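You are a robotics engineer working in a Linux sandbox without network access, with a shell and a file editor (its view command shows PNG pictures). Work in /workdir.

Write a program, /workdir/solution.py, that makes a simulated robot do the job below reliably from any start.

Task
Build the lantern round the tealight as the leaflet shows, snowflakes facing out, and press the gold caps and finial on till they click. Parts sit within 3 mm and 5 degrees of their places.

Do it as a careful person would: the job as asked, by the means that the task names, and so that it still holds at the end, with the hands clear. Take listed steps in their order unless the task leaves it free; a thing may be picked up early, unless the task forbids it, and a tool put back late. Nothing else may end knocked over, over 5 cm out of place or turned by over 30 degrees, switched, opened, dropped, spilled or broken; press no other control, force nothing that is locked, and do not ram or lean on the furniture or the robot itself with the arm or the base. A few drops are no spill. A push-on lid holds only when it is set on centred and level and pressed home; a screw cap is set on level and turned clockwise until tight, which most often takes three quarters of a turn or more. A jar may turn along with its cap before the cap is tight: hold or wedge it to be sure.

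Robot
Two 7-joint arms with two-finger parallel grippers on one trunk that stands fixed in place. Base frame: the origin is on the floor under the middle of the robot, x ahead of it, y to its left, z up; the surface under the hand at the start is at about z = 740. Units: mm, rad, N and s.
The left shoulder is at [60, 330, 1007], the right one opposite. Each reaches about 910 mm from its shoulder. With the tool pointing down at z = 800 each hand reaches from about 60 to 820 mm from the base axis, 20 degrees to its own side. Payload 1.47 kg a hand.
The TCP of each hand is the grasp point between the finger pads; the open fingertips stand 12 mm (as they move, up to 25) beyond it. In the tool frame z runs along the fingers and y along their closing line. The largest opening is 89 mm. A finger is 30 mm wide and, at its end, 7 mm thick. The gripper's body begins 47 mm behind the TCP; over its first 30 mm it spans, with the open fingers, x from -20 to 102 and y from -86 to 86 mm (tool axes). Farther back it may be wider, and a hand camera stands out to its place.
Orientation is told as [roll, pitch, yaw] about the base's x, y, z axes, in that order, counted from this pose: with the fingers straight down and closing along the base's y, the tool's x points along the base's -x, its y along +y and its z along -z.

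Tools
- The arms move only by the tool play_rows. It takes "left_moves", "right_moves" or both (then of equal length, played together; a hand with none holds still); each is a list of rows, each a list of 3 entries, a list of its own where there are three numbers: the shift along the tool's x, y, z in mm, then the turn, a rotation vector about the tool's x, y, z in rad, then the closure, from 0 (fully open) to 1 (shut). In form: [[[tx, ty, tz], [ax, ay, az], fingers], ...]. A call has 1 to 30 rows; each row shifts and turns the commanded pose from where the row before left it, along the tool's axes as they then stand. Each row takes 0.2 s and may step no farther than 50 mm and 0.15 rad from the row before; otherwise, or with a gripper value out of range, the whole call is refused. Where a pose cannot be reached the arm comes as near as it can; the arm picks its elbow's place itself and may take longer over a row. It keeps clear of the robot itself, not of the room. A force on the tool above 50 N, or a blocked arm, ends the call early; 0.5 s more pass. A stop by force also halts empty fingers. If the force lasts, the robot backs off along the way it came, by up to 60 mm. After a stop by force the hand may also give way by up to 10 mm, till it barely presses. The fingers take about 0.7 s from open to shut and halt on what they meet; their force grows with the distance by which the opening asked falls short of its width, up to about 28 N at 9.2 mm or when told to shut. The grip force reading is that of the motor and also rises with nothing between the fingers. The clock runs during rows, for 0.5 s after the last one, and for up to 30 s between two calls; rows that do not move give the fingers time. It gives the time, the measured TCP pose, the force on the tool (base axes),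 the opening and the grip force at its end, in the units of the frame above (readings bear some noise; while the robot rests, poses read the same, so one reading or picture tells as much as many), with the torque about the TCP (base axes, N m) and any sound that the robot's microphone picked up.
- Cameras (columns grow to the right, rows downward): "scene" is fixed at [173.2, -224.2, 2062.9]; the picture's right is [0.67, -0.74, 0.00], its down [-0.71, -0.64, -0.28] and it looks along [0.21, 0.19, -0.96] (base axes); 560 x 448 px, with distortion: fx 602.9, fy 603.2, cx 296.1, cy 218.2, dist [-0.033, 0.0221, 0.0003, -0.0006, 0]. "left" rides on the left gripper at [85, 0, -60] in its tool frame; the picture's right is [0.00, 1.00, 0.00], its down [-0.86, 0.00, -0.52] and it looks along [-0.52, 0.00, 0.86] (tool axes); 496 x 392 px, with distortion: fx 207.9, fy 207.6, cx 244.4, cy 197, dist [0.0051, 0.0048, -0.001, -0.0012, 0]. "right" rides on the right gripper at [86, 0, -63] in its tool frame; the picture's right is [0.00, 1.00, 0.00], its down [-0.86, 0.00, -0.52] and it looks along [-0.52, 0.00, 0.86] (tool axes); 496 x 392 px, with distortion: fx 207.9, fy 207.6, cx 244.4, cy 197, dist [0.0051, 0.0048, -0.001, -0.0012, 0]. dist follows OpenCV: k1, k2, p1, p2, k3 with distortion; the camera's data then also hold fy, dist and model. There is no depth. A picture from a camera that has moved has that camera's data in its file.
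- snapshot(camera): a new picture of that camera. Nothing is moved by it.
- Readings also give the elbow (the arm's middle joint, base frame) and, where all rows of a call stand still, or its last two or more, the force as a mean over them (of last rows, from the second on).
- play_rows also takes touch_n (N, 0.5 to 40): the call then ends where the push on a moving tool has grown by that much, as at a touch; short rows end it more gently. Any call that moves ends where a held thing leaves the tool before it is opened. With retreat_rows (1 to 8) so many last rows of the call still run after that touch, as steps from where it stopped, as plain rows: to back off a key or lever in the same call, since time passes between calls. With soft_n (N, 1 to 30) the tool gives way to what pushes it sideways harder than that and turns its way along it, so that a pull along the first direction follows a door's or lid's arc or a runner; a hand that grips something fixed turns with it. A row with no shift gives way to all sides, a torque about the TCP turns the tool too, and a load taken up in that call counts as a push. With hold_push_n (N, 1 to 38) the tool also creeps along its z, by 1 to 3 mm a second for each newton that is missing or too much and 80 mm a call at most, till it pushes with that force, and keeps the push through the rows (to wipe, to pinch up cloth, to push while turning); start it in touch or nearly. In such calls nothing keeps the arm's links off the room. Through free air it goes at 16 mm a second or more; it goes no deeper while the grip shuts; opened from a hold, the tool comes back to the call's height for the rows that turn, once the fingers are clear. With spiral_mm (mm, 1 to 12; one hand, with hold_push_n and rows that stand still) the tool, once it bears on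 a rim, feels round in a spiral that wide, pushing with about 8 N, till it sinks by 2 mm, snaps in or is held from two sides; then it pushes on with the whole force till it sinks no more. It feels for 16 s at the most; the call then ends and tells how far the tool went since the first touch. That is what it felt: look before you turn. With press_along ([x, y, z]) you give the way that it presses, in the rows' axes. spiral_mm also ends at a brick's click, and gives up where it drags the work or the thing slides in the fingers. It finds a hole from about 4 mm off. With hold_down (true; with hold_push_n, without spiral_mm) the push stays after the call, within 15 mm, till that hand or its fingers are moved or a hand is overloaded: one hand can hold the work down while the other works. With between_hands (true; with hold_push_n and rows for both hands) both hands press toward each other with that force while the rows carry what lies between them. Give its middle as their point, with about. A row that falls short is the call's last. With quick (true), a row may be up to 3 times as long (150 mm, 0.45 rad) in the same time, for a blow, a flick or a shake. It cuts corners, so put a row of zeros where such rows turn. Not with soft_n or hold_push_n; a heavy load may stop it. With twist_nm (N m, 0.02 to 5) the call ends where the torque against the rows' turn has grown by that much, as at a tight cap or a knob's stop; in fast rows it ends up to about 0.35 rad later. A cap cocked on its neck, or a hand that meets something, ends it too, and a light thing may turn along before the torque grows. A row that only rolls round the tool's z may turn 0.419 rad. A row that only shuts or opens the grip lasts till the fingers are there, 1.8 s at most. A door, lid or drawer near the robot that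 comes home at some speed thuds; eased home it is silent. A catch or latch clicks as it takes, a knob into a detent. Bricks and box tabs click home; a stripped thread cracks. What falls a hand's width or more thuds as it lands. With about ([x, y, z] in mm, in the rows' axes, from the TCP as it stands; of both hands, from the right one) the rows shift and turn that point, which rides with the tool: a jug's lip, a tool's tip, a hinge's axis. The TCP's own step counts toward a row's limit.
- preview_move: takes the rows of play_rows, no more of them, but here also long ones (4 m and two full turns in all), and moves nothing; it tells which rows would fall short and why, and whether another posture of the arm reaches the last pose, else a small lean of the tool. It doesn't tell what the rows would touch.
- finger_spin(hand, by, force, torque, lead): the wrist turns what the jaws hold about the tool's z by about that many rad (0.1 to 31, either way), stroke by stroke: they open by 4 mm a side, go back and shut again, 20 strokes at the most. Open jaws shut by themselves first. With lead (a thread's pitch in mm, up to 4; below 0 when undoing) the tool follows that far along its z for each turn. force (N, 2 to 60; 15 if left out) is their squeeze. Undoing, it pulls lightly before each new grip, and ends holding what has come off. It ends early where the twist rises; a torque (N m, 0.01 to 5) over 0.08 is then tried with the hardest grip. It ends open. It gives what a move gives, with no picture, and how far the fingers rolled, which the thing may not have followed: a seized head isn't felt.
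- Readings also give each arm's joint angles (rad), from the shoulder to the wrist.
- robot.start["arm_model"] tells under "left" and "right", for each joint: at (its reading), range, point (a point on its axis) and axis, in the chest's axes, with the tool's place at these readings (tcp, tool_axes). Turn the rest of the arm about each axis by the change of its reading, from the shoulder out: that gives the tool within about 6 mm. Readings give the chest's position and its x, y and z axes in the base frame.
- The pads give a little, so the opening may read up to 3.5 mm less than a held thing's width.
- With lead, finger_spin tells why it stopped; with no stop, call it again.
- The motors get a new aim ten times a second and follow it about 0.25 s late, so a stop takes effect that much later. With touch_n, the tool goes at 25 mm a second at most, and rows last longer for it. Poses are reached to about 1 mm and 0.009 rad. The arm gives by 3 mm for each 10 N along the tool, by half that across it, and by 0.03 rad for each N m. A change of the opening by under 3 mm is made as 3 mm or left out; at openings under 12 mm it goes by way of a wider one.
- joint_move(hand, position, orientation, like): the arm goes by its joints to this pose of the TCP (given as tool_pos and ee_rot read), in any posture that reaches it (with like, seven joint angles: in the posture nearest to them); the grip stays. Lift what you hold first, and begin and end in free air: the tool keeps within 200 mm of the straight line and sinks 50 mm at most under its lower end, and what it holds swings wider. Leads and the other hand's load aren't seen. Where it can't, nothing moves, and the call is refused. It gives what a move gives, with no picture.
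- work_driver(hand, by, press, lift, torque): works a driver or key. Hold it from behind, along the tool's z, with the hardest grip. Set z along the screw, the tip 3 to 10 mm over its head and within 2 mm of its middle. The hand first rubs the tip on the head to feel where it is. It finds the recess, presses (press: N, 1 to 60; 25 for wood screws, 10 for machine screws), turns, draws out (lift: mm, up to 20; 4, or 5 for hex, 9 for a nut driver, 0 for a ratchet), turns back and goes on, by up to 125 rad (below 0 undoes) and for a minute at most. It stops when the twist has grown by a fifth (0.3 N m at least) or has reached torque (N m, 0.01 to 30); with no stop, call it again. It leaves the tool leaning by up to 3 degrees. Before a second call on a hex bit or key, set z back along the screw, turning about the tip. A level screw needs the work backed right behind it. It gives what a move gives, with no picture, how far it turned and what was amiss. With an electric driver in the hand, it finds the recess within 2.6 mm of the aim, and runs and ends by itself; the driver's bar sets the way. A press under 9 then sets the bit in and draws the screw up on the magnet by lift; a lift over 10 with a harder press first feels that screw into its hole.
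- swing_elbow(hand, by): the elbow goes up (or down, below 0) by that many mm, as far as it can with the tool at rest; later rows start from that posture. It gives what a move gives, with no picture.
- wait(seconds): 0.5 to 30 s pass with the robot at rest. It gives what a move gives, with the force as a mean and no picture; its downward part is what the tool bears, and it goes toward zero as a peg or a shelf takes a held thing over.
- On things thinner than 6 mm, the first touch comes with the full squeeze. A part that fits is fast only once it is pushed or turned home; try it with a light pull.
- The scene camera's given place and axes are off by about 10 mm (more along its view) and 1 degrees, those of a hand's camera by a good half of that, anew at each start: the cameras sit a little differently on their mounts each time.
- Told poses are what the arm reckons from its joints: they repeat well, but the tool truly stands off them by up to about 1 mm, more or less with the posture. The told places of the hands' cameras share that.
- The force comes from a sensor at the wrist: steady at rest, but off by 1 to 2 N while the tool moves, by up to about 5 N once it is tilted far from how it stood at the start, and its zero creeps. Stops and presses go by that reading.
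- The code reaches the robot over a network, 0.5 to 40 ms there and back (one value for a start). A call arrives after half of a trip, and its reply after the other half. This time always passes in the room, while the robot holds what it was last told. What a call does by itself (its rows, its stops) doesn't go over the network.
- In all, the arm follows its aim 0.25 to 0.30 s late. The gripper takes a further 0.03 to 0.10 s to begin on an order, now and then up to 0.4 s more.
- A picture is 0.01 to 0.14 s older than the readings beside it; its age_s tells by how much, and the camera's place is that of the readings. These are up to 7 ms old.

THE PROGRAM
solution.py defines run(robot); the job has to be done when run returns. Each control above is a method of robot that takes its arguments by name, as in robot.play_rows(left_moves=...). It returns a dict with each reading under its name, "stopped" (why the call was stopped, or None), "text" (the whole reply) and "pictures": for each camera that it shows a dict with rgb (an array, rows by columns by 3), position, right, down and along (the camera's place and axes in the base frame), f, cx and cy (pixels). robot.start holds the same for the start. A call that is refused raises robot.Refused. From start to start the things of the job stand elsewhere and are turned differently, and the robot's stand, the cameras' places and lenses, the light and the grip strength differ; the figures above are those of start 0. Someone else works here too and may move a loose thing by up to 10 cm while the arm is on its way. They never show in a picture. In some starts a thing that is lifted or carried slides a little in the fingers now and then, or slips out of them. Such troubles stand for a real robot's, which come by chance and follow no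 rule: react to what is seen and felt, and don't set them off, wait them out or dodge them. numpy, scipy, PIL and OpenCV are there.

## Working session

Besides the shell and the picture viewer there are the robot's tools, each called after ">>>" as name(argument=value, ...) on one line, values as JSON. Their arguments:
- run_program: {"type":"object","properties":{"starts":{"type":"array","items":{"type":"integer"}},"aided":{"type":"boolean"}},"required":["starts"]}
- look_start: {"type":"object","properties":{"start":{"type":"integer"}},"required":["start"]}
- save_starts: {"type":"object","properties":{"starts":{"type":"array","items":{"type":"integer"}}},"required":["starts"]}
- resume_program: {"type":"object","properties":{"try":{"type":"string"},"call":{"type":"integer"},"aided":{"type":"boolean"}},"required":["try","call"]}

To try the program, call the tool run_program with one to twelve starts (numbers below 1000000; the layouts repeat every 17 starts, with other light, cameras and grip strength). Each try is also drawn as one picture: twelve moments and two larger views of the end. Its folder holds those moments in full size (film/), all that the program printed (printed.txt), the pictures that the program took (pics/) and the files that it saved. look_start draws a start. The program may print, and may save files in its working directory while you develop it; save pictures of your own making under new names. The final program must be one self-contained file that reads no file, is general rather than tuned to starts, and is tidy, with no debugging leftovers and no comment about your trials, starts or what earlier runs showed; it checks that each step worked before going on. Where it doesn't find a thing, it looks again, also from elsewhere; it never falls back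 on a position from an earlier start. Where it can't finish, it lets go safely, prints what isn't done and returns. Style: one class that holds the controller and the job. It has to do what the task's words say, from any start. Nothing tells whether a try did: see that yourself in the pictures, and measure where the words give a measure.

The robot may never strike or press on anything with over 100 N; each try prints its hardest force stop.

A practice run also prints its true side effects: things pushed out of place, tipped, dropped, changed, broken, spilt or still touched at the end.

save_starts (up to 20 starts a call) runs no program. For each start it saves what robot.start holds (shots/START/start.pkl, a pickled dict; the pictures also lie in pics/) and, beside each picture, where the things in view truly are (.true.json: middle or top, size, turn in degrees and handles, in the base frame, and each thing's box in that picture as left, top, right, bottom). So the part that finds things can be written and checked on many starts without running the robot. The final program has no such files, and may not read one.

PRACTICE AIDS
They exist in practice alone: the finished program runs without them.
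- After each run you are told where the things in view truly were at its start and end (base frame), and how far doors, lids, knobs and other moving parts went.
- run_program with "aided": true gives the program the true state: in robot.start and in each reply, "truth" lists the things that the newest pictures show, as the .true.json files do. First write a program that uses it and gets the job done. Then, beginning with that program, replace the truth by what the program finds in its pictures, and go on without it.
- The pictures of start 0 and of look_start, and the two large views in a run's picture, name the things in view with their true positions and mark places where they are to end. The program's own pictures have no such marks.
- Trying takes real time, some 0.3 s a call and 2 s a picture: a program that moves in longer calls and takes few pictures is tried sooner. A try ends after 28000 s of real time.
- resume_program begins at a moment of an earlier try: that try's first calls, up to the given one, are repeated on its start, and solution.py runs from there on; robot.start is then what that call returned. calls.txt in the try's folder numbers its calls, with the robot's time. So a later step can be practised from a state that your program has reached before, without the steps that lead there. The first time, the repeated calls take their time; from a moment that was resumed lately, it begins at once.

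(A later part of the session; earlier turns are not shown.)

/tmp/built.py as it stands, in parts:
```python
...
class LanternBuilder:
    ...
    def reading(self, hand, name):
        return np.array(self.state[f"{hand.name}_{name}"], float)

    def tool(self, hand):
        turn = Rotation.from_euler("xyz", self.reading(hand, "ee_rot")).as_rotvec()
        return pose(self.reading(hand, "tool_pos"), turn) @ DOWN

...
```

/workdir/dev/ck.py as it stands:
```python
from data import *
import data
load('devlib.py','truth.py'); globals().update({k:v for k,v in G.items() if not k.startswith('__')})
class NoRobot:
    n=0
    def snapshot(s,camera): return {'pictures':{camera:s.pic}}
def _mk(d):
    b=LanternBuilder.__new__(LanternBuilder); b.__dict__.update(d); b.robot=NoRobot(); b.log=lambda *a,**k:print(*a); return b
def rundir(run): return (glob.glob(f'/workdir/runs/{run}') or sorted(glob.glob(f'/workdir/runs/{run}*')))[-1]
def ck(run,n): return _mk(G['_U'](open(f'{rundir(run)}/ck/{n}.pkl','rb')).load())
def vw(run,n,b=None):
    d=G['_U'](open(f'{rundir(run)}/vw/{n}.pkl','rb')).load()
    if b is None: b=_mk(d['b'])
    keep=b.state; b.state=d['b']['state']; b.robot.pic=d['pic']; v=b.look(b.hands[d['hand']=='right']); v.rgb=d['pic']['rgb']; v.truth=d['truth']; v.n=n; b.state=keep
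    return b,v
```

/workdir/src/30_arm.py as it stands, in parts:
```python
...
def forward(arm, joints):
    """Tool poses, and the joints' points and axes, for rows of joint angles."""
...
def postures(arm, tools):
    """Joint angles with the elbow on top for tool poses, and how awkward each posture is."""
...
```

>>> run_program(starts=[127,128,120,122,119,130,121,123,124,126,132,133])

```text
start 127: the program ran to its end; ended at 1106 s after 572 calls; force stops 0; side effects: none; picture: runs/047_start127/film.png
truly, at the start (base frame, mm): battery tealight middle [632.0, 70.0, 765.0], turned -64.0 degrees; grooved post middle [455.0, 230.0, 798.0], turned -90.0 degrees; snowflake panel middle [589.0, 205.0, 798.0], turned -90.0 degrees; grooved post middle [455.0, 175.0, 798.0], turned -90.0 degrees; snowflake panel middle [589.0, 90.0, 798.0], turned -90.0 degrees; grooved post middle [455.0, 120.0, 798.0], turned -90.0 degrees; snowflake panel middle [679.0, 205.0, 798.0], turned -90.0 degrees; grooved post middle [455.0, 65.0, 798.0], turned -90.0 degrees; snowflake panel middle [679.0, 90.0, 798.0], turned -90.0 degrees; crown frame middle [654.0, -247.0, 759.0], turned 91.0 degrees; lantern roof middle [655.0, -360.0, 774.0], turned -90.0 degrees; corner cap middle [750.0, -89.0, 748.0], turned -88.0 degrees; corner cap middle [410.0, -98.0, 756.0], turned 127.0 degrees; corner cap middle [751.0, -299.0, 748.0], turned -2.0 degrees; corner cap middle [445.0, -355.0, 756.0], turned -90.0 degrees; pointed finial middle [732.0, -50.0, 758.0], turned 23.0 degrees
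truly, at the end (base frame, mm): grooved post middle [618.0, -115.0, 815.0], turned -89.0 degrees; grooved post middle [526.0, -115.0, 815.0], turned -92.0 degrees; snowflake panel middle [527.0, -69.0, 815.0], turned -90.0 degrees; grooved post middle [527.0, -23.0, 815.0], turned -91.0 degrees; snowflake panel middle [571.0, -116.0, 815.0], turned 0.0 degrees; crown frame middle [573.0, -69.0, 868.0], turned 90.0 degrees; lantern roof middle [574.0, -70.0, 891.0], turned -90.0 degrees; corner cap middle [618.0, -116.0, 879.0], turned -81.0 degrees; corner cap middle [619.0, -24.0, 879.0], turned 154.0 degrees; corner cap middle [527.0, -23.0, 879.0], turned 20.0 degrees; pointed finial middle [574.0, -70.0, 925.0], turned 17.0 degrees
The lantern is built.

start 128: the program ran to its end; ended at 753 s after 364 calls; force stops 0; side effects: none; picture: runs/047_start128/film.png
truly, at the start (base frame, mm): battery tealight middle [649.0, 32.0, 765.0], turned -152.0 degrees; grooved post middle [555.0, 180.0, 798.0], turned -90.0 degrees; snowflake panel middle [689.0, 155.0, 798.0], turned -90.0 degrees; grooved post middle [555.0, 125.0, 798.0], turned -90.0 degrees; snowflake panel middle [689.0, 40.0, 798.0], turned -90.0 degrees; grooved post middle [555.0, 70.0, 798.0], turned -90.0 degrees; snowflake panel middle [779.0, 155.0, 798.0], turned -90.0 degrees; grooved post middle [555.0, 15.0, 798.0], turned -90.0 degrees; snowflake panel middle [779.0, 40.0, 798.0], turned -90.0 degrees; crown frame middle [755.0, -280.0, 759.0], turned -90.0 degrees; lantern roof middle [755.0, -410.0, 774.0], turned -90.0 degrees; corner cap middle [519.0, -301.0, 756.0], turned 90.0 degrees; corner cap middle [509.0, -402.0, 756.0], turned 173.0 degrees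; corner cap middle [810.0, -134.0, 756.0], turned 85.0 degrees; corner cap middle [545.0, -405.0, 756.0], turned -90.0 degrees; pointed finial middle [644.0, -264.0, 758.0], turned 54.0 degrees
truly, at the end (base frame, mm): battery tealight middle [671.0, -119.0, 782.0], turned -152.0 degrees; grooved post middle [716.0, -73.0, 815.0], turned -180.0 degrees; snowflake panel middle [577.0, 44.0, 762.0], turned -118.0 degrees; grooved post middle [625.0, -166.0, 815.0], turned 180.0 degrees; snowflake panel middle [689.0, 40.0, 798.0], turned -90.0 degrees; grooved post middle [624.0, -73.0, 815.0], turned -90.0 degrees; snowflake panel middle [779.0, 155.0, 798.0], turned -90.0 degrees; grooved post middle [716.0, -165.0, 815.0], turned -90.0 degrees; snowflake panel middle [779.0, 40.0, 798.0], turned -90.0 degrees; crown frame middle [755.0, -280.0, 759.0], turned -90.0 degrees; lantern roof middle [755.0, -410.0, 774.0], turned -90.0 degrees; corner cap middle [519.0, -301.0, 756.0], turned 90.0 degrees; corner cap middle [509.0, -402.0, 756.0], turned 173.0 degrees; corner cap middle [540.0, -58.0, 756.0], turned -160.0 degrees; corner cap middle [545.0, -405.0, 756.0], turned -90.0 degrees; pointed finial middle [647.0, -266.0, 758.0], turned -34.0 degrees
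Not finished: no clear way for the right arm. Not in place: panel, panel, panel, panel, crown frame, cap, cap, cap, cap, roof, finial.

start 120: the program ran to its end; ended at 1210 s after 623 calls; force stops 0; side effects: none; picture: runs/047_start120/film.png
truly, at the start (base frame, mm): battery tealight middle [545.0, -97.0, 765.0], turned 72.0 degrees; grooved post middle [555.0, 130.0, 798.0], turned -90.0 degrees; snowflake panel middle [689.0, 105.0, 798.0], turned -90.0 degrees; grooved post middle [555.0, 75.0, 798.0], turned -90.0 degrees; snowflake panel middle [689.0, -10.0, 798.0], turned -90.0 degrees; grooved post middle [555.0, 20.0, 798.0], turned -90.0 degrees; snowflake panel middle [779.0, 105.0, 798.0], turned -90.0 degrees; grooved post middle [555.0, -35.0, 798.0], turned -90.0 degrees; snowflake panel middle [779.0, -10.0, 798.0], turned -90.0 degrees; crown frame middle [755.0, -330.0, 759.0], turned -90.0 degrees; lantern roof middle [755.0, -460.0, 774.0], turned -90.0 degrees; corner cap middle [689.0, -493.0, 756.0], turned 81.0 degrees; corner cap middle [605.0, -477.0, 756.0], turned -43.0 degrees; corner cap middle [550.0, -346.0, 756.0], turned 66.0 degrees; corner cap middle [545.0, -455.0, 756.0], turned -90.0 degrees; pointed finial middle [648.0, -254.0, 758.0], turned 160.0 degrees
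truly, at the end (base frame, mm): grooved post middle [716.0, -122.0, 815.0], turned 179.0 degrees; snowflake panel middle [669.0, -122.0, 815.0], turned -180.0 degrees; grooved post middle [624.0, -122.0, 815.0], turned -91.0 degrees; grooved post middle [624.0, -214.0, 815.0], turned -90.0 degrees; snowflake panel middle [671.0, -214.0, 815.0], turned 0.0 degrees; grooved post middle [716.0, -214.0, 815.0], turned -90.0 degrees; snowflake panel middle [623.0, -168.0, 815.0], turned 90.0 degrees; crown frame middle [670.0, -168.0, 868.0], turned -90.0 degrees; lantern roof middle [671.0, -167.0, 891.0], turned -90.0 degrees; corner cap middle [716.0, -214.0, 879.0], turned 105.0 degrees; corner cap middle [716.0, -122.0, 879.0], turned -6.0 degrees; corner cap middle [624.0, -214.0, 879.0], turned 75.0 degrees; corner cap middle [624.0, -122.0, 879.0], turned -46.0 degrees; pointed finial middle [671.0, -167.0, 925.0], turned 145.0 degrees
The lantern is built.

start 122: the program ran to its end; ended at 1262 s after 655 calls; force stops 0; side effects: none; picture: runs/047_start122/film.png
truly, at the start (base frame, mm): battery tealight middle [358.0, -98.0, 765.0], turned -105.0 degrees; grooved post middle [355.0, 180.0, 798.0], turned -90.0 degrees; snowflake panel middle [489.0, 155.0, 798.0], turned -90.0 degrees; grooved post middle [355.0, 125.0, 798.0], turned -90.0 degrees; snowflake panel middle [489.0, 40.0, 798.0], turned -90.0 degrees; grooved post middle [355.0, 70.0, 798.0], turned -90.0 degrees; snowflake panel middle [579.0, 155.0, 798.0], turned -90.0 degrees; grooved post middle [355.0, 15.0, 798.0], turned -90.0 degrees; snowflake panel middle [579.0, 40.0, 798.0], turned -90.0 degrees; crown frame middle [538.0, -285.0, 759.0],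 turned -174.0 degrees; lantern roof middle [555.0, -410.0, 774.0], turned -90.0 degrees; corner cap middle [320.0, 21.0, 756.0], turned 150.0 degrees; corner cap middle [427.0, -270.0, 756.0], turned -11.0 degrees; corner cap middle [319.0, -334.0, 756.0], turned 103.0 degrees; corner cap middle [345.0, -405.0, 756.0], turned -90.0 degrees; pointed finial middle [601.0, -49.0, 758.0], turned -165.0 degrees
truly, at the end (base frame, mm): grooved post middle [434.0, -166.0, 815.0], turned -91.0 degrees; snowflake panel middle [435.0, -120.0, 815.0], turned -91.0 degrees; snowflake panel middle [482.0, -74.0, 815.0], turned 179.0 degrees; grooved post middle [435.0, -74.0, 815.0], turned -90.0 degrees; snowflake panel middle [481.0, -166.0, 815.0], turned 0.0 degrees; grooved post middle [527.0, -75.0, 815.0], turned -92.0 degrees; crown frame middle [481.0, -121.0, 868.0], turned 179.0 degrees; lantern roof middle [480.0, -120.0, 891.0], turned -1.0 degrees; corner cap middle [525.0, -167.0, 879.0], turned 105.0 degrees; corner cap middle [527.0, -75.0, 879.0], turned 20.0 degrees; corner cap middle [433.0, -165.0, 879.0], turned 131.0 degrees; corner cap middle [435.0, -73.0, 879.0], turned -45.0 degrees; pointed finial middle [480.0, -120.0, 925.0], turned 44.0 degrees
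The lantern is built.

start 119: the program ran to its end; ended at 1122 s after 586 calls; force stops 0; side effects: none; picture: runs/047_start119/film.png
truly, at the start (base frame, mm): battery tealight middle [392.0, -3.0, 765.0], turned -79.0 degrees; grooved post middle [405.0, 280.0, 798.0], turned -90.0 degrees; snowflake panel middle [539.0, 255.0, 798.0], turned -90.0 degrees; grooved post middle [405.0, 225.0, 798.0], turned -90.0 degrees; snowflake panel middle [539.0, 140.0, 798.0], turned -90.0 degrees; grooved post middle [405.0, 170.0, 798.0], turned -90.0 degrees; snowflake panel middle [629.0, 255.0, 798.0], turned -90.0 degrees; grooved post middle [405.0, 115.0, 798.0], turned -90.0 degrees; snowflake panel middle [629.0, 140.0, 798.0], turned -90.0 degrees; crown frame middle [605.0, -180.0, 759.0], turned -90.0 degrees; lantern roof middle [605.0, -310.0, 774.0], turned -90.0 degrees; corner cap middle [409.0, -353.0, 756.0], turned 128.0 degrees; corner cap middle [698.0, -123.0, 748.0], turned -25.0 degrees; corner cap middle [341.0, -117.0, 748.0], turned -80.0 degrees; corner cap middle [395.0, -305.0, 756.0], turned -90.0 degrees; pointed finial middle [451.0, -303.0, 758.0], turned 38.0 degrees
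truly, at the end (base frame, mm): grooved post middle [566.0, 25.0, 815.0], turned -90.0 degrees; grooved post middle [475.0, 25.0, 815.0], turned -92.0 degrees; snowflake panel middle [520.0, 24.0, 815.0], turned -179.0 degrees; crown frame middle [522.0, -20.0, 868.0], turned -90.0 degrees; corner cap middle [567.0, 25.0, 879.0], turned 4.0 degrees; corner cap middle [475.0, 25.0, 879.0], turned 45.0 degrees
The lantern is built.

start 130: the program ran to its end; ended at 1085 s after 576 calls; force stops 0; side effects: none; picture: runs/047_start130/film.png
truly, at the start (base frame, mm): battery tealight middle [544.0, 13.0, 765.0], turned 139.0 degrees; grooved post middle [555.0, 230.0, 798.0], turned -90.0 degrees; snowflake panel middle [689.0, 205.0, 798.0], turned -90.0 degrees; grooved post middle [555.0, 175.0, 798.0], turned -90.0 degrees; snowflake panel middle [689.0, 90.0, 798.0], turned -90.0 degrees; grooved post middle [555.0, 120.0, 798.0], turned -90.0 degrees; snowflake panel middle [779.0, 205.0, 798.0], turned -90.0 degrees; grooved post middle [555.0, 65.0, 798.0], turned -90.0 degrees; snowflake panel middle [779.0, 90.0, 798.0], turned -90.0 degrees; crown frame middle [755.0, -230.0, 759.0], turned -90.0 degrees; lantern roof middle [755.0, -360.0, 774.0], turned -90.0 degrees; corner cap middle [617.0, -316.0, 756.0], turned -89.0 degrees; corner cap middle [481.0, -179.0, 748.0], turned -112.0 degrees; corner cap middle [595.0, -210.0, 756.0], turned -180.0 degrees; corner cap middle [545.0, -355.0, 756.0], turned -90.0 degrees; pointed finial middle [561.0, -444.0, 749.0], turned 169.0 degrees
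truly, at the end (base frame, mm): grooved post middle [622.0, -112.0, 815.0], turned -89.0 degrees; grooved post middle [714.0, -114.0, 815.0], turned -92.0 degrees; snowflake panel middle [669.0, -112.0, 815.0], turned -2.0 degrees; grooved post middle [625.0, -19.0, 815.0], turned -92.0 degrees; snowflake panel middle [623.0, -64.0, 815.0], turned -92.0 degrees; crown frame middle [670.0, -67.0, 868.0], turned -2.0 degrees; lantern roof middle [669.0, -67.0, 891.0], turned -92.0 degrees; corner cap middle [717.0, -23.0, 879.0], turned -141.0 degrees; corner cap middle [622.0, -112.0, 879.0], turned -92.0 degrees; corner cap middle [714.0, -115.0, 879.0], turned -173.0 degrees; corner cap middle [625.0, -20.0, 879.0], turned -56.0 degrees; pointed finial middle [669.0, -66.0, 925.0], turned 163.0 degrees
The lantern is built.

start 121: the program ran to its end; ended at 997 s after 512 calls; force stops 0; side effects: none; picture: runs/047_start121/film.png
truly, at the start (base frame, mm): battery tealight middle [489.0, 15.0, 765.0], turned 104.0 degrees; grooved post middle [405.0, 180.0, 798.0], turned -90.0 degrees; snowflake panel middle [539.0, 155.0, 798.0], turned -90.0 degrees; grooved post middle [405.0, 125.0, 798.0], turned -90.0 degrees; snowflake panel middle [539.0, 40.0, 798.0], turned -90.0 degrees; grooved post middle [405.0, 70.0, 798.0], turned -90.0 degrees; snowflake panel middle [629.0, 155.0, 798.0], turned -90.0 degrees; grooved post middle [405.0, 15.0, 798.0], turned -90.0 degrees; snowflake panel middle [629.0, 40.0, 798.0], turned -90.0 degrees; crown frame middle [605.0, -280.0, 759.0], turned -90.0 degrees; lantern roof middle [605.0, -410.0, 774.0], turned -90.0 degrees; corner cap middle [334.0, 51.0, 748.0], turned -92.0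 degrees; corner cap middle [461.0, -342.0, 756.0], turned 28.0 degrees; corner cap middle [355.0, -448.0, 756.0], turned -59.0 degrees; corner cap middle [395.0, -405.0, 756.0], turned -90.0 degrees; pointed finial middle [721.0, -345.0, 749.0], turned 26.0 degrees
truly, at the end (base frame, mm): grooved post middle [608.0, -165.0, 815.0], turned -90.0 degrees; snowflake panel middle [561.0, -74.0, 815.0], turned -179.0 degrees; grooved post middle [607.0, -73.0, 815.0], turned -89.0 degrees; snowflake panel middle [607.0, -118.0, 815.0], turned 91.0 degrees; grooved post middle [516.0, -166.0, 815.0], turned -89.0 degrees; snowflake panel middle [516.0, -120.0, 815.0], turned -90.0 degrees; grooved post middle [515.0, -74.0, 815.0], turned -90.0 degrees; snowflake panel middle [563.0, -165.0, 815.0], turned 1.0 degrees; crown frame middle [562.0, -119.0, 868.0], turned -90.0 degrees; lantern roof middle [562.0, -119.0, 891.0], turned 1.0 degrees; corner cap middle [515.0, -74.0, 879.0], turned -42.0 degrees; corner cap middle [608.0, -165.0, 879.0], turned 46.0 degrees; corner cap middle [516.0, -166.0, 879.0], turned -17.0 degrees; corner cap middle [607.0, -73.0, 879.0], turned -28.0 degrees; pointed finial middle [562.0, -119.0, 925.0], turned -30.0 degrees
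The lantern is built.

start 123: the program ran to its end; ended at 950 s after 506 calls; force stops 0; side effects: none; picture: runs/047_start123/film.png
truly, at the start (base frame, mm): battery tealight middle [439.0, -152.0, 765.0], turned -138.0 degrees; grooved post middle [455.0, 180.0, 798.0], turned -90.0 degrees; snowflake panel middle [589.0, 155.0, 798.0], turned -90.0 degrees; grooved post middle [455.0, 125.0, 798.0], turned -90.0 degrees; snowflake panel middle [589.0, 40.0, 798.0], turned -90.0 degrees; grooved post middle [455.0, 70.0, 798.0], turned -90.0 degrees; snowflake panel middle [679.0, 155.0, 798.0], turned -90.0 degrees; grooved post middle [455.0, 15.0, 798.0], turned -90.0 degrees; snowflake panel middle [679.0, 40.0, 798.0], turned -90.0 degrees; crown frame middle [655.0, -280.0, 759.0], turned -90.0 degrees; lantern roof middle [655.0, -410.0, 774.0], turned -90.0 degrees; corner cap middle [407.0, -415.0, 756.0], turned 123.0 degrees; corner cap middle [511.0, -194.0, 756.0], turned -61.0 degrees; corner cap middle [727.0, -395.0, 756.0], turned -1.0 degrees; corner cap middle [445.0, -405.0, 756.0], turned -90.0 degrees; pointed finial middle [497.0, -473.0, 750.0], turned -164.0 degrees
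truly, at the end (base frame, mm): battery tealight middle [609.0, -119.0, 782.0], turned 101.0 degrees; grooved post middle [655.0, -166.0, 815.0], turned 179.0 degrees; snowflake panel middle [611.0, -72.0, 815.0], turned 179.0 degrees; grooved post middle [657.0, -74.0, 815.0], turned -91.0 degrees; snowflake panel middle [656.0, -119.0, 815.0], turned 89.0 degrees; grooved post middle [563.0, -164.0, 815.0], turned -92.0 degrees; snowflake panel middle [608.0, -165.0, 815.0], turned -1.0 degrees; grooved post middle [565.0, -72.0, 815.0], turned -91.0 degrees; snowflake panel middle [564.0, -119.0, 815.0], turned -91.0 degrees; crown frame middle [610.0, -119.0, 868.0], turned -91.0 degrees; lantern roof middle [610.0, -118.0, 891.0], turned -91.0 degrees; corner cap middle [565.0, -72.0, 879.0], turned 158.0 degrees; corner cap middle [563.0, -164.0, 879.0], turned -48.0 degrees; corner cap middle [657.0, -74.0, 879.0], turned 30.0 degrees; corner cap middle [655.0, -166.0, 879.0], turned -63.0 degrees; pointed finial middle [610.0, -118.0, 925.0], turned 58.0 degrees
The lantern is built.

start 124: the program ran to its end; ended at 1137 s after 558 calls; force stops 0; side effects: none; picture: runs/047_start124/film.png
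truly, at the start (base frame, mm): battery tealight middle [385.0, -112.0, 765.0], turned 111.0 degrees; grooved post middle [405.0, 230.0, 798.0], turned -90.0 degrees; snowflake panel middle [539.0, 205.0, 798.0], turned -90.0 degrees; grooved post middle [405.0, 175.0, 798.0], turned -90.0 degrees; snowflake panel middle [539.0, 90.0, 798.0], turned -90.0 degrees; grooved post middle [405.0, 120.0, 798.0], turned -90.0 degrees; snowflake panel middle [629.0, 205.0, 798.0], turned -90.0 degrees; grooved post middle [405.0, 65.0, 798.0], turned -90.0 degrees; snowflake panel middle [629.0, 90.0, 798.0], turned -90.0 degrees; crown frame middle [638.0, -211.0, 756.0], turned 95.0 degrees; lantern roof middle [605.0, -360.0, 774.0], turned -90.0 degrees; corner cap middle [435.0, -155.0, 756.0], turned 110.0 degrees; corner cap middle [420.0, -274.0, 756.0], turned 127.0 degrees; corner cap middle [361.0, -384.0, 756.0], turned 0.0 degrees; corner cap middle [395.0, -355.0, 756.0], turned -90.0 degrees; pointed finial middle [489.0, -235.0, 758.0], turned -27.0 degrees
truly, at the end (base frame, mm): grooved post middle [515.0, -115.0, 815.0], turned -92.0 degrees; grooved post middle [606.0, -116.0, 815.0], turned -90.0 degrees; snowflake panel middle [606.0, -70.0, 815.0], turned 89.0 degrees; grooved post middle [516.0, -23.0, 815.0], turned -91.0 degrees; snowflake panel middle [515.0, -68.0, 815.0], turned -90.0 degrees; grooved post middle [607.0, -24.0, 815.0], turned -90.0 degrees; snowflake panel middle [562.0, -24.0, 815.0], turned 179.0 degrees; crown frame middle [562.0, -70.0, 868.0], turned 90.0 degrees; lantern roof middle [562.0, -70.0, 891.0], turned 0.0 degrees; corner cap middle [607.0, -116.0, 879.0], turned 111.0 degrees; corner cap middle [607.0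, -24.0, 879.0], turned 159.0 degrees; corner cap middle [515.0, -23.0, 879.0], turned 150.0 degrees; pointed finial middle [562.0, -70.0, 925.0], turned 83.0 degrees
The lantern is built.

start 126: the program ran to its end; ended at 969 s after 499 calls; force stops 0; side effects: none; picture: runs/047_start126/film.png
truly, at the start (base frame, mm): battery tealight middle [510.0, -70.0, 765.0], turned -90.0 degrees; grooved post middle [505.0, 230.0, 798.0], turned -90.0 degrees; snowflake panel middle [639.0, 205.0, 798.0], turned -90.0 degrees; grooved post middle [505.0, 175.0, 798.0], turned -90.0 degrees; snowflake panel middle [639.0, 90.0, 798.0], turned -90.0 degrees; grooved post middle [505.0, 120.0, 798.0], turned -90.0 degrees; snowflake panel middle [729.0, 205.0, 798.0], turned -90.0 degrees; grooved post middle [505.0, 65.0, 798.0], turned -90.0 degrees; snowflake panel middle [729.0, 90.0, 798.0], turned -90.0 degrees; crown frame middle [705.0, -230.0, 759.0], turned -90.0 degrees; lantern roof middle [705.0, -360.0, 774.0], turned -90.0 degrees; corner cap middle [483.0, -10.0, 756.0], turned 109.0 degrees; corner cap middle [546.0, -185.0, 756.0], turned 92.0 degrees; corner cap middle [614.0, -180.0, 756.0], turned -88.0 degrees; corner cap middle [495.0, -355.0, 756.0], turned -90.0 degrees; pointed finial middle [510.0, -123.0, 758.0], turned -132.0 degrees
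truly, at the end (base frame, mm): grooved post middle [707.0, -115.0, 815.0], turned -180.0 degrees; grooved post middle [615.0, -24.0, 815.0], turned -89.0 degrees; snowflake panel middle [616.0, -70.0, 815.0], turned -90.0 degrees; grooved post middle [616.0, -115.0, 815.0], turned -90.0 degrees; snowflake panel middle [663.0, -115.0, 815.0], turned 0.0 degrees; crown frame middle [662.0, -69.0, 868.0], turned -90.0 degrees; lantern roof middle [662.0, -69.0, 891.0], turned -90.0 degrees; corner cap middle [707.0, -115.0, 879.0], turned 82.0 degrees; corner cap middle [707.0, -23.0, 879.0], turned 14.0 degrees; corner cap middle [615.0, -23.0, 879.0], turned -64.0 degrees; corner cap middle [615.0, -115.0, 879.0], turned -72.0 degrees; pointed finial middle [662.0, -69.0, 925.0], turned -166.0 degrees
The lantern is built.

start 132: the program ran to its end; ended at 351 s after 188 calls; force stops 0; side effects: none; picture: runs/047_start132/film.png
truly, at the start (base frame, mm): battery tealight middle [493.0, -51.0, 765.0], turned -176.0 degrees; grooved post middle [505.0, 180.0, 798.0], turned -90.0 degrees; snowflake panel middle [639.0, 155.0, 798.0], turned -90.0 degrees; grooved post middle [505.0, 125.0, 798.0], turned -90.0 degrees; snowflake panel middle [639.0, 40.0, 798.0], turned -90.0 degrees; grooved post middle [505.0, 70.0, 798.0], turned -90.0 degrees; snowflake panel middle [729.0, 155.0, 798.0], turned -90.0 degrees; grooved post middle [505.0, 15.0, 798.0], turned -90.0 degrees; snowflake panel middle [729.0, 40.0, 798.0], turned -90.0 degrees; crown frame middle [705.0, -280.0, 759.0], turned -90.0 degrees; lantern roof middle [705.0, -410.0, 774.0], turned -90.0 degrees; corner cap middle [465.0, -452.0, 756.0], turned -151.0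 degrees; corner cap middle [505.0, -357.0, 756.0], turned 46.0 degrees; corner cap middle [614.0, -339.0, 756.0], turned 11.0 degrees; corner cap middle [495.0, -405.0, 756.0], turned -90.0 degrees; pointed finial middle [463.0, -296.0, 758.0], turned -178.0 degrees
truly, at the end (base frame, mm): battery tealight middle [660.0, -121.0, 782.0], turned 153.0 degrees; grooved post middle [505.0, 180.0, 798.0], turned -90.0 degrees; snowflake panel middle [639.0, 155.0, 798.0], turned -90.0 degrees; grooved post middle [505.0, 125.0, 798.0], turned -90.0 degrees; snowflake panel middle [639.0, 40.0, 798.0], turned -90.0 degrees; grooved post middle [505.0, 70.0, 798.0], turned -90.0 degrees; snowflake panel middle [729.0, 155.0, 798.0], turned -90.0 degrees; grooved post middle [505.0, 15.0, 798.0], turned -90.0 degrees; snowflake panel middle [729.0, 40.0, 798.0], turned -90.0 degrees; crown frame middle [705.0, -280.0, 759.0], turned -90.0 degrees; lantern roof middle [705.0, -410.0, 774.0], turned -90.0 degrees; corner cap middle [465.0, -452.0, 756.0], turned -151.0 degrees; corner cap middle [505.0, -357.0, 756.0], turned 46.0 degrees; corner cap middle [576.0, -404.0, 756.0], turned 16.0 degrees; corner cap middle [495.0, -405.0, 756.0], turned -90.0 degrees; pointed finial middle [463.0, -294.0, 758.0], turned 93.0 degrees
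Not finished: the right arm does not get to its pose. Not in place: post, post, post, post, panel, panel, panel, panel, crown frame, cap, cap, cap, cap, roof, finial.

start 133: the program ran to its end; ended at 1107 s after 549 calls; force stops 0; side effects: none; picture: runs/047_start133/film.png
truly, at the start (base frame, mm): battery tealight middle [401.0, 68.0, 765.0], turned -83.0 degrees; grooved post middle [355.0, 230.0, 798.0], turned -90.0 degrees; snowflake panel middle [489.0, 205.0, 798.0], turned -90.0 degrees; grooved post middle [355.0, 175.0, 798.0], turned -90.0 degrees; snowflake panel middle [489.0, 90.0, 798.0], turned -90.0 degrees; grooved post middle [355.0, 120.0, 798.0], turned -90.0 degrees; snowflake panel middle [579.0, 205.0, 798.0], turned -90.0 degrees; grooved post middle [355.0, 65.0, 798.0], turned -90.0 degrees; snowflake panel middle [579.0, 90.0, 798.0], turned -90.0 degrees; crown frame middle [527.0, -221.0, 759.0], turned 112.0 degrees; lantern roof middle [555.0, -360.0, 774.0], turned -90.0 degrees; corner cap middle [397.0, -202.0, 756.0], turned 7.0 degrees; corner cap middle [320.0, -21.0, 756.0], turned 155.0 degrees; corner cap middle [309.0, -234.0, 756.0], turned 164.0 degrees; corner cap middle [345.0, -355.0, 756.0], turned -90.0 degrees; pointed finial middle [277.0, -334.0, 749.0], turned -165.0 degrees
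truly, at the end (base frame, mm): grooved post middle [465.0, -116.0, 815.0], turned -92.0 degrees; snowflake panel middle [511.0, -116.0, 815.0], turned 0.0 degrees; grooved post middle [557.0, -24.0, 815.0], turned -92.0 degrees; snowflake panel middle [511.0, -24.0, 815.0], turned -180.0 degrees; grooved post middle [465.0, -24.0, 815.0], turned -90.0 degrees; crown frame middle [511.0, -70.0, 868.0], turned 180.0 degrees; lantern roof middle [511.0, -69.0, 891.0], turned 0.0 degrees; corner cap middle [557.0, -25.0, 879.0], turned -159.0 degrees; corner cap middle [465.0, -24.0, 879.0], turned -1.0 degrees; pointed finial middle [511.0, -69.0, 925.0], turned -165.0 degrees
The lantern is built.
```

```bash
cd /workdir; grep -v "identify\|found\|green" runs/047_start132/log.txt | tail -n 22 | cut -c1-170; tail -n 42 runs/047_start132/trace.txt | cut -c1-200
```

```text
127 sight tealight right 0.93 77 0.24
129 sight tealight right 0.93 76 0.45
130 width 36.90
130 lift [-0.1  0.  -0. ] [0.2 0.4 0.6]
133 lantern 0.83 [-0.8 -0.3  0.2] -1
133 measure 1 0.74 0.74  grip [ 0.1 -0.5] -6
140 entered [ 0.1  0.1 -5.2] [-0.2  0.5  0.8]
141 seated 0.83 [0.1 0.4 0.7] [0.4 0.2]
143 == CK tealight t297 real427
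152 lantern 0.82 [0.3 0.4 0.3] 0
152 at seat tealight 0.84 [-0.  -0.4  0.6] [0.83, 0.83]
152 choice post right 2.21 [505.2 180.2 747.9] z [ 0.   0.3 -1. ] 
159 TROUBLE the right arm does not get to its pose
159 choice post right 2.20 [505.2 180.2 747.9] z [ 0.   0.3 -1. ] 
166 TROUBLE the right arm does not get to its pose
166 choice post right 2.21 [505.2 180.2 747.9] z [ 0.3 -0.  -1. ] 
173 TROUBLE the right arm does not get to its pose
173 choice post right 2.20 [505.2 180.2 747.9] z [ 0.3 -0.  -1. ] 
180 TROUBLE the right arm does not get to its pose
180 choice post right 2.19 [505.2 180.2 747.9] z [ 0.3 -0.  -1. ] 
187 TROUBLE the right arm does not get to its pose
188 END t351 real481
147 t302.9 swing_elbow right 0 {'hand': 'right', 'by': 93.59731462333366} [646.0, -181.2, 956.1] F[-0.1, 0.6, -0.6] w51.5  
148 t306.3 play_rows right 14 {} [653.2, -130.2, 968.5] F[0.1, 0.2, 0.1] w51.5  
149 snap right
150 t307.4 swing_elbow right 0 {'hand': 'right', 'by': 43.11154637627578} [653.0, -130.0, 968.3] F[0.1, 0.2, 0.0] w51.5  
151 t310.8 play_rows right 14 {} [636.5, -93.5, 965.9] F[-0.2, 0.2, 0.2] w51.5  
152 snap right
153 t312.8 play_rows right 2 {} [636.7, -93.5, 965.9] F[-0.1, 0.3, 0.2] w31.7  
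154 t313.8 swing_elbow right 0 {'hand': 'right', 'by': 53.20324488673532} [636.8, -94.0, 966.0] F[-0.2, -0.1, 0.4] w31.7  
155 t316.1 play_rows right 10 {} [521.1, 140.6, 899.1] F[-0.2, 0.3, -0.3] w31.7  
156 t317.1 swing_elbow right 0 {'hand': 'right', 'by': 156.62212771319219} [521.3, 140.4, 899.0] F[-0.1, 0.2, -0.2] w31.7  
157 t317.9 play_rows right 3 {} [516.1, 145.7, 896.7] F[0.0, 0.0, -0.3] w31.7  
158 t318.8 swing_elbow right 0 {'hand': 'right', 'by': 150.09631228702187} [516.1, 145.7, 896.7] F[0.0, 0.1, -0.2] w31.7  
159 t319.6 play_rows right 3 {} [515.6, 147.9, 895.5] F[0.0, -0.2, -0.4] w31.7  
160 t321.1 play_rows right 2 {} [515.5, 147.5, 895.8] F[-0.1, 0.1, -0.3] w31.7  
161 t321.9 swing_elbow right 0 {'hand': 'right', 'by': 151.0068713346118} [515.4, 147.5, 895.8] F[0.0, 0.2, -0.2] w31.7  
162 t322.8 play_rows right 3 {} [515.3, 148.7, 896.2] F[0.1, 0.2, -0.3] w31.7  
163 t323.7 swing_elbow right 0 {'hand': 'right', 'by': 155.76815503205466} [515.1, 148.7, 896.1] F[0.0, 0.1, -0.3] w31.7  
164 t324.5 play_rows right 3 {} [513.8, 149.0, 896.0] F[-0.1, 0.2, -0.1] w31.7  
165 t325.4 swing_elbow right 0 {'hand': 'right', 'by': 155.21071688754478} [513.9, 148.9, 895.8] F[0.0, 0.2, -0.1] w31.7  
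166 t326.2 play_rows right 3 {} [513.9, 149.9, 895.8] F[-0.1, 0.2, -0.2] w31.7  
167 t327.6 play_rows right 2 {} [513.8, 149.9, 895.7] F[0.0, 0.2, -0.3] w31.7  
168 t328.5 swing_elbow right 0 {'hand': 'right', 'by': 156.0455741358062} [513.8, 149.7, 895.1] F[0.0, 0.1, -0.3] w31.7  
169 t329.4 play_rows right 14 {} [512.7, 149.3, 895.1] F[0.1, 0.3, -0.3] w31.7  
170 t330.2 swing_elbow right 0 {'hand': 'right', 'by': 156.18233550220657} [513.1, 149.4, 894.9] F[-0.1, 0.2, -0.3] w31.7  
171 t331.1 play_rows right 14 {} [513.2, 149.4, 894.9] F[0.1, 0.2, -0.3] w31.7  
172 t332.0 swing_elbow right 0 {'hand': 'right', 'by': 155.13483727716084} [513.1, 149.4, 895.0] F[0.0, 0.2, -0.3] w31.7  
173 t332.8 play_rows right 14 {} [512.2, 149.3, 894.9] F[0.1, 0.3, -0.1] w31.7  
174 t334.2 play_rows right 2 {} [512.2, 149.2, 895.0] F[0.1, 0.2, -0.1] w31.7  
175 t335.1 swing_elbow right 0 {'hand': 'right', 'by': 155.24683297192178} [512.2, 149.2, 895.0] F[0.1, 0.1, -0.2] w31.7  
176 t335.9 play_rows right 14 {} [512.3, 149.3, 894.8] F[0.0, 0.3, -0.3] w31.7  
177 t336.8 swing_elbow right 0 {'hand': 'right', 'by': 155.0589311916026} [512.4, 149.1, 894.7] F[0.0, 0.2, -0.2] w31.7  
178 t337.6 play_rows right 14 {} [511.4, 148.7, 894.8] F[-0.1, 0.1, -0.2] w31.7  
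179 t338.5 swing_elbow right 0 {'hand': 'right', 'by': 155.34753670357554} [511.8, 148.6, 894.6] F[0.1, 0.2, -0.4] w31.7  
180 t339.4 play_rows right 14 {} [511.8, 148.6, 894.4] F[0.0, 0.1, -0.3] w31.7  
181 t340.8 play_rows right 2 {} [511.8, 148.6, 894.4] F[-0.1, 0.1, -0.3] w31.7  
182 t341.7 swing_elbow right 0 {'hand': 'right', 'by': 155.5153528375779} [511.8, 148.5, 894.4] F[0.1, 0.0, -0.3] w31.7  
183 t342.5 play_rows right 14 {} [510.8, 148.5, 894.4] F[0.1, 0.2, -0.1] w31.7  
184 t343.4 swing_elbow right 0 {'hand': 'right', 'by': 155.3835406951298} [511.0, 148.5, 894.3] F[0.2, 0.2, -0.3] w31.7  
185 t344.2 play_rows right 13 {} [509.2, 148.0, 893.3] F[0.0, 0.4, -0.1] w31.7  
186 t345.1 swing_elbow right 0 {'hand': 'right', 'by': 148.163722577709} [509.4, 147.9, 893.3] F[0.0, 0.2, -0.3] w31.7  
187 t345.9 play_rows right 13 {} [508.4, 147.8, 892.2] F[0.1, 0.2, -0.2] w31.7  
188 t350.7 play_rows right 20 {} [287.9, -439.6, 1091.0] F[0.2, 0.1, 0.2] w31.7  
```

```bash
cd /workdir; grep -v "identify\|found\|green" runs/047_start128/log.txt | tail -n 50 | cut -c1-150; for d in runs/047_*; do echo "$d: $(grep "TROUBLE\|hemmed\|dragged\|turned\|nudge" $d/log.txt | cut -c1-62 | sed 's/TROUBLE //' | tr '\n' '|')"; done
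```

```text
277 seated 1.39 [0.  1.  1.2] [-0.4  0.1]
279 == CK post t603 real881
279 choice post right 0.37 [554.9  70.4 748.7] z [ 0.  0. -1.] 
282 sight post right 0.96 158 0.43
284 sight post right 0.94 154 0.12
285 width 18.00
285 lift [-0.1 -0.   0. ] [-0.3  0.6  1.2]
288 lantern 0.82 [-0.1  0.1  0.9] -1
288 measure 1 0.87 0.88  grip [-0.3 -0.2] 3
293 entered [-0.4 -0.2 -6.4] [-0.2  0.9  1.4]
295 seated 0.31 [-0.3  0.7  2. ] [-0.3 -0.2]
297 == CK post t636 real944
297 choice post right 0.33 [ 539.2 -139.6  748.2] z [ 0.  0. -1.] 
300 sight post right 0.94 158 0.96
302 sight post right 0.94 154 0.56
305 width 18.00
305 lift [-0.1  0.  -0. ] [-0.4  0.5  1.9]
308 lantern 0.81 [0.2 0.3 0.8] 2
308 measure 1 0.88 0.89  grip [ 0.1 -0.3] 9
312 entered [-0.  -0.2 -6.2] [-0.2  0.5  1.1]
314 seated 0.62 [-0.5  0.5  1.5] [ 0.8 -1.3]
316 == CK post t669 real1000
322 lantern 0.83 [-0.3 -0.4  0.6] 5
322 at seat post 0.79 [-0.3 -0.   1. ] [0.79, 0.7]
322 at seat post 0.86 [ 0.  -0.2  1.2] [0.86, 0.72]
322 at seat post 0.86 [-0.2 -0.1  1.2] [0.86, 0.71]
322 at seat post 0.90 [ 0.3 -0.4  1.2] [0.87, 0.73]
322 choice panel left 10.28 [688.3 154.8 748.1] z [ 0.  0. -1.] detour
326 sight panel left 0.61 75 1.16
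328 sight panel left 0.60 97 0.28
329 width 2.00
329 lift [ 0.  0. -0.] [ 0.4 -0.3  0.6]
330 hand over left 0.72 [ 579.2 -263.4  954. ] [0.  0.9 0.5]
335 measure 2 0.96 0.96  grip [ 0.5 -0. ] -6
336 TROUBLE no clear way for the right arm
336 hand over left 1.24 [ 579.2 -263.3  953.9] [0.  0.9 0.5]
340 measure 2 0.96 0.96  grip [ 0.1 -0. ] 0
341 TROUBLE no clear way for the right arm
341 hand over left 1.24 [ 579.2 -263.3  953.9] [0.  0.9 0.5]
345 measure 2 0.96 0.96  grip [-0.1 -0.1] -2
346 TROUBLE no clear way for the right arm
346 hand over left 1.24 [ 579.2 -263.3  953.8] [0.  0.9 0.5]
350 measure 2 0.96 0.96  grip [0.3 0. ] 0
351 TROUBLE no clear way for the right arm
351 hand over left 1.23 [ 579.2 -263.3  953.9] [0.  0.9 0.5]
355 measure 2 0.96 0.96  grip [-0.4  0. ] -2
356 TROUBLE no clear way for the right arm
358 measure 1 0.91 0.91  grip [-0.1 -0. ] -3
360 set down [619.3  20.3 748.2] [0. 0. 1.] -0.35
364 END t753 real1130
runs/047_start119: 97 dragged [514.1  26.  871. ] [3.6 3.2 0. ] 54|112 dragged [572.3 -60.1 871. ] [ 0.6 -0.5  0. ] -8|366 the cap was not where it had been seen|408 the cap slipped out of the fingers|
runs/047_start120: 96 dragged [ 664.3 -215.2  870.6] [ 4.4 -5.5  0. ] -83|111 dragged [ 724.4 -132.6  870.7] [0.1 0.2 0. ] 7|111 hemmed in finial [ 661.3 -258.3  757.6] True|286 the panel slipped out of the fingers|
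runs/047_start121: 
runs/047_start122: 103 dragged [463.7 -74.4 870.5] [2.3 3.6 0. ] 60|118 dragged [ 528.5 -160.2  870.6] [ 0.6 -0.7  0. ] -10|118 hemmed in finial [614.5 -45.5 757.5] True|179 the post was not where it had been seen|430 turned -7.11 [-0.7  0.2  0. ]|
runs/047_start123: 309 turned 4.02 [ 0.4  0.4 -0.5]|
runs/047_start124: 83 the tealight was not where it had been seen|246 the panel slipped out of the fingers|371 the crown frame was not where it had been seen|
runs/047_start126: 283 turned -3.37 [-0.2 -0.2  0.4]|305 turned -4.90 [ 0.1 -0.3  0.1]|
runs/047_start127: 97 dragged [ 564.3 -115.3  870.5] [ 3.  -4.2  0. ] -48|112 dragged [621.4 -29.6 870.5] [ 1.  -0.7  0. ] 9|112 hemmed in cap [750.4 -87.9 739.7] True|
runs/047_start128: 94 dragged [ 663.6 -165.5  871.1] [ 5.  -7.5  0. ] -130|109 dragged [725.9 -90.2 870.7] [-0.3  0.4  0. ] -2|109 hemmed in cap [ 809.5 -133.7  748. ] True|179 the post slipped out of the fingers|196 the post slipped out of the fingers|336 no clear way for the right arm|341 no clear way for the right arm|346 no clear way for the right arm|351 no clear way for the right arm|356 no clear way for the right arm|
runs/047_start130: 95 dragged [ 664.8 -115.2  870.6] [ 5.6 -6.1  0. ] -108|111 dragged [726.7 -37.2 870.2] [-0.1 -0.   0. ] -4|
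runs/047_start132: 159 the right arm does not get to its pose|166 the right arm does not get to its pose|173 the right arm does not get to its pose|180 the right arm does not get to its pose|187 the right arm does not get to its pose|
runs/047_start133: 93 the tealight does not find its way in|520 the finial does not find its way in|
```

```bash
cd /workdir/dev; sed -n '/^def postures/,$p' ../src/30_arm.py; awk '($1>=118 && $1<=147)' ../runs/047_start132/trace.txt | cut -c1-130; cat > /tmp/t.py <<'E'
import sys,re; sys.path.insert(0,'/workdir/dev')
from ck import *
np.set_printoptions(precision=2,suppress=True,linewidth=200)
run='047_start132'
ns=sorted(int(f.split('/')[-1][:-4]) for f in glob.glob(rundir(run)+'/vw/*.pkl'))
for n in [n for n in ns if n>95]:
    b,v=vw(run,n); h=v.hand; j=b.reading(h,'joint angles'); p=postures(h.arm,v.tool[None])
    print(n,h.name,j,'plan',p[0][0],p[1].round(1),'elb',b.reading(h,'elbow').round(),forward(h.arm,p[0])[1][0,3].round())
print(h.arm.low,h.arm.high)
E
python /tmp/t.py
```

```text
def postures(arm, tools):
    """Joint angles with the elbow on top for tool poses, and how awkward each posture is."""
    bent = np.array([[0.0, 0.1, 0.0, 1.5, 0.0, 1.3, 0.0]])
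    joints = np.repeat(bent, len(tools), 0)
    wrist = tools[:, :3, 3] - 247 * tools[:, :3, 2] - arm.points[0]
    seed = forward(arm, bent)[0][0, :3, 3] - arm.points[0]
    bearing = np.arctan2(wrist[:, 1], wrist[:, 0]) - np.arctan2(seed[1], seed[0])
    joints[:, 0] = np.angle(np.exp(1j * bearing)) * arm.axes[0, 2]
    free, low = [0, 1, 3, 4, 5], np.maximum(arm.low + 0.1, (-9, -9, -9, 0.46, -9, -9, -9))
    missed = np.full(len(tools), np.inf)
    busy = np.flatnonzero(norm(wrist, axis=1) < 740)
    for _ in range(30):
        now, points, axes = forward(arm, joints[busy])
        goal, along = tools[busy], now[:, None, :3, 2]
        error = np.c_[(goal - now)[:, :3, 3], 250 * (goal - now)[:, :3, 2]]
        slope = np.concatenate([np.cross(axes, now[:, None, :3, 3] - points),
                                250 * np.cross(axes, along)], 2)[:, free]
        missed[busy] = norm(error, axis=1)
        normal = slope @ slope.swapaxes(1, 2) + np.eye(5) * (4 + 20 * missed[busy, None, None])
        step = np.linalg.solve(normal, slope @ error[..., None])[..., 0]
        joints[busy[:, None], free] += np.clip(step, -0.5, 0.5)
        joints = np.clip(joints, low, arm.high - 0.1)
        busy = busy[missed[busy] > 0.02]
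    rest = inv(forward(arm, joints)[0]) @ tools
    joints[:, 6] = np.arctan2(rest[:, 1, 0], rest[:, 0, 0]) * (arm.axes[6] @ arm.tool[:3, 2])
    strain = (np.maximum(0, 0.9 - joints[:, 3]) * 5 + np.maximum(0, 0.7 - joints[:, 5]) * 4
              + np.maximum(0, abs(joints[:, 6]) - 2.0) * 2
              + np.maximum(0, abs(joints[:, 4]) - 1.2) + np.maximum(0, joints[:, 3] - 2.6) * 4)
    fine = (missed < 0.3) & (joints[:, 5] > 0.25) & (abs(joints[:, 6]) < arm.high[6] - 0.35)
    return joints, np.where(fine, strain, np.inf)


def arm_boxes(arm, joints, carried):
    """Boxes of the links and of what the wrist carries, for rows of joint angles."""
    tools, points, _ = forward(arm, joints)
    elbow, wrist = points[:, 3], points[:, 5]
    links = [beam(points[:, 1], elbow, 65), beam(elbow, wrist + 45 * unit(wrist - elbow), 58)]
    return np.concatenate([tools[:, None] @ carried, np.stack(links, 1)], 1)

118 t251.1 play_rows right 10 {} [600.2, -421.4, 843.1] F[-0.1, 0.2, -0.5] w88.9  
119 snap right
120 t255.6 play_rows right 19 {} [532.5, -365.9, 826.4] F[0.2, 0.3, 0.7] w88.9  
121 snap right
122 t259.0 play_rows right 14 {} [594.4, -437.1, 840.2] F[0.7, 0.2, 0.7] w88.9  
123 snap right
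124 t264.9 play_rows right 2 {} [594.4, -437.0, 840.3] F[0.6, 0.3, 0.6] w52.0  
125 t266.3 swing_elbow right 0 {'hand': 'right', 'by': 50.48216491860421} [594.1, -437.0, 840.6] F[0.8, 0.4, 0.4] w52.0  
126 t271.4 play_rows right 22 {} [490.2, -51.2, 829.3] F[0.1, 0.3, 0.3] w52.0  
127 snap right
128 t274.2 play_rows right 11 {'touch_n': 5} [491.6, -50.1, 779.4] F[0.3, 0.5, 0.3] w52.0  
129 snap right
130 t275.5 play_rows right 2 {} [491.6, -50.2, 779.6] F[0.2, 0.4, 0.6] w36.9  
131 t278.1 play_rows right 10 {'touch_n': 9} [491.2, -49.9, 809.8] F[0.2, 0.3, -0.1] w36.9  
132 t282.6 play_rows right 19 {} [660.1, -119.7, 820.2] F[0.1, 0.3, 0.1] w36.9  
133 snap right
134 t284.0 play_rows right 1 {} [659.1, -120.4, 819.4] F[0.1, 0.3, 0.1] w36.9  
135 t285.9 play_rows right 7 {'touch_n': 3.5} [659.5, -120.0, 803.8] F[0.3, 0.4, 0.2] w36.9  
136 t286.7 play_rows right 1 {} [659.5, -120.0, 804.0] F[0.2, 0.3, 0.2] w36.9  
137 t287.5 play_rows right 1 {} [658.9, -118.9, 804.3] F[0.1, 0.3, 0.0] w36.9  
138 t288.3 play_rows right 1 {} [659.3, -120.1, 803.6] F[0.5, 0.5, -0.3] w36.9  
139 t289.1 play_rows right 1 {} [659.4, -120.1, 804.8] F[0.1, 0.2, 0.4] w36.9  
140 t291.5 play_rows right 9 {'touch_n': 3.5} [659.2, -119.7, 796.6] F[-0.2, 0.5, 0.8] w36.9  
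141 t292.9 play_rows right 4 {'touch_n': 4} [659.5, -119.6, 796.6] F[0.1, 0.4, 0.7] w36.9 stopped in row 4 (right hand): the force
142 t294.1 play_rows right 2 {} [659.5, -119.6, 796.6] F[0.2, 0.2, 0.2] w51.5  
143 t296.8 play_rows right 11 {'touch_n': 8} [659.0, -119.4, 848.6] F[0.1, 0.2, 0.1] w51.5  
144 t297.9 swing_elbow right 0 {'hand': 'right', 'by': 56.65722279125339} [658.9, -119.1, 848.3] F[0.1, 0.4, 0.1] w51.5  
145 t301.1 play_rows right 13 {} [645.9, -181.7, 957.0] F[-0.1, 0.4, -0.4] w51.5  
146 snap right
147 t302.9 swing_elbow right 0 {'hand': 'right', 'by': 93.59731462333366} [646.0, -181.2, 956.1] F[-0.1, 0.6, -0.6] w51.5  
96 right [ 2.4  -0.1  -2.48  2.38 -0.64  0.93  0.04] plan [-0.08  0.08  0.    2.38 -0.58  0.9  -0.01] [0.] elb [ 134. -354. 1294.] [ 135. -336. 1295.]
98 right [ 2.48 -0.51 -2.54  1.88 -0.43  1.29  2.07] plan [-0.13  0.43  0.    1.89 -0.17  1.22  1.88] [0.] elb [ 221. -418. 1241.] [ 229. -352. 1251.]
101 left [-0.14 -0.12  0.66  1.8   0.08  1.44 -1.07] plan [ 0.56 -0.1   0.    1.81  0.    1.44 -1.01] [0.] elb [  70.  299. 1303.] [  80.  317. 1304.]
103 left [-0.32  0.29  0.58  1.39 -0.16  1.51 -1.32] plan [ 0.15  0.25  0.    1.39 -0.    1.5  -1.43] [0.] elb [ 188.  342. 1276.] [ 181.  312. 1278.]
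105 left [ 0.16  0.35  0.22  1.26 -0.07  1.54  1.94] plan [0.32 0.34 0.   1.26 0.   1.54 1.9 ] [0.] elb [ 205.  295. 1265.] [ 200.  283. 1265.]
107 left [-0.11 -0.29  0.    2.    0.01  1.43  1.46] plan [-0.11 -0.29  0.    2.    0.    1.43  1.46] [0.] elb [  26.  326. 1303.] [  26.  326. 1303.]
110 right [ 2.62  0.19 -2.16  1.8   0.15  1.45 -1.13] plan [ 0.56 -0.1   0.    1.81 -0.    1.44 -1.  ] [0.] elb [  59. -279. 1300.] [  80. -317. 1304.]
112 right [ 2.58 -0.37 -2.22  1.38 -0.28  1.54 -1.24] plan [ 0.15  0.25  0.    1.38  0.01  1.51 -1.42] [0.] elb [ 196. -367. 1269.] [ 183. -312. 1278.]
114 right [ 2.83 -0.48 -2.23  1.25 -0.37  1.59  2.11] plan [ 0.32  0.34  0.    1.26 -0.    1.54  1.89] [0.] elb [ 228. -340. 1253.] [ 201. -283. 1265.]
117 right [ 2.29  0.37 -2.53  2.    0.21  1.45  1.26] plan [-0.1  -0.29  0.    2.01  0.    1.43  1.46] [0.] elb [  38. -260. 1296.] [  25. -326. 1303.]
119 right [ 2.34 -0.6  -2.57  1.73  0.14  1.06  2.05] plan [-0.33  0.52  0.    1.71  0.47  1.13  1.83] [0.] elb [ 220. -455. 1224.] [ 242. -392. 1234.]
121 right [ 2.51 -0.28 -2.42  2.24 -0.89  0.82  1.08] plan [ 0.06  0.21  0.    2.27 -0.69  0.7   0.95] [0.] elb [ 176. -372. 1278.] [ 171. -323. 1283.]
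123 right [ 2.48 -0.96 -2.31  1.22 -0.6   1.7  -0.69] plan [-0.17  0.78  0.    1.25 -0.05  1.57 -1.  ] [0.] elb [ 289. -460. 1147.] [ 300. -372. 1177.]
127 right [ 2.83 -0.54 -2.17  2.02 -0.58  0.89  2.02] plan [ 0.58  0.32  0.    2.05 -0.    0.77  1.62] [0.] elb [ 241. -344. 1243.] [ 180. -252. 1268.]
129 right [ 2.85 -0.68 -2.2   2.01 -0.76  0.84  2.13] plan [ 0.58  0.43  0.    2.06 -0.    0.65  1.62] [0.2] elb [ 273. -350. 1214.] [ 202. -238. 1252.]
133 right [ 2.92 -0.9  -2.32  1.41 -0.69  1.12  2.28] plan [0.34 0.72 0.   1.45 0.   0.98 1.91] [0.] elb [ 315. -349. 1160.] [ 279. -254. 1194.]
146 right [ 2.31 -0.89 -1.81  1.6  -0.48  1.11  1.21] plan [0.1  0.4  0.   1.6  0.5  1.12 0.61] [0.] elb [ 255. -470. 1182.] [ 223. -314. 1256.]
149 right [ 2.92 -0.73 -2.26  1.24 -0.54  1.42 -0.18] plan [ 0.32  0.56  0.    1.26  0.01  1.33 -0.46] [0.] elb [ 283. -339. 1204.] [ 251. -266. 1227.]
152 right [ 2.91 -0.69 -2.09  1.44 -0.92  1.38 -1.45] plan [ 0.49  0.45  0.    1.49 -0.32  1.13 -1.74] [0.] elb [ 272. -333. 1215.] [ 215. -248. 1248.]
[-3.05 -2.02 -3.05 -0.05 -3.05 -1.66 -3.05] [3.05 2.06 3.05 3.16 3.05 3.11 3.05]
```

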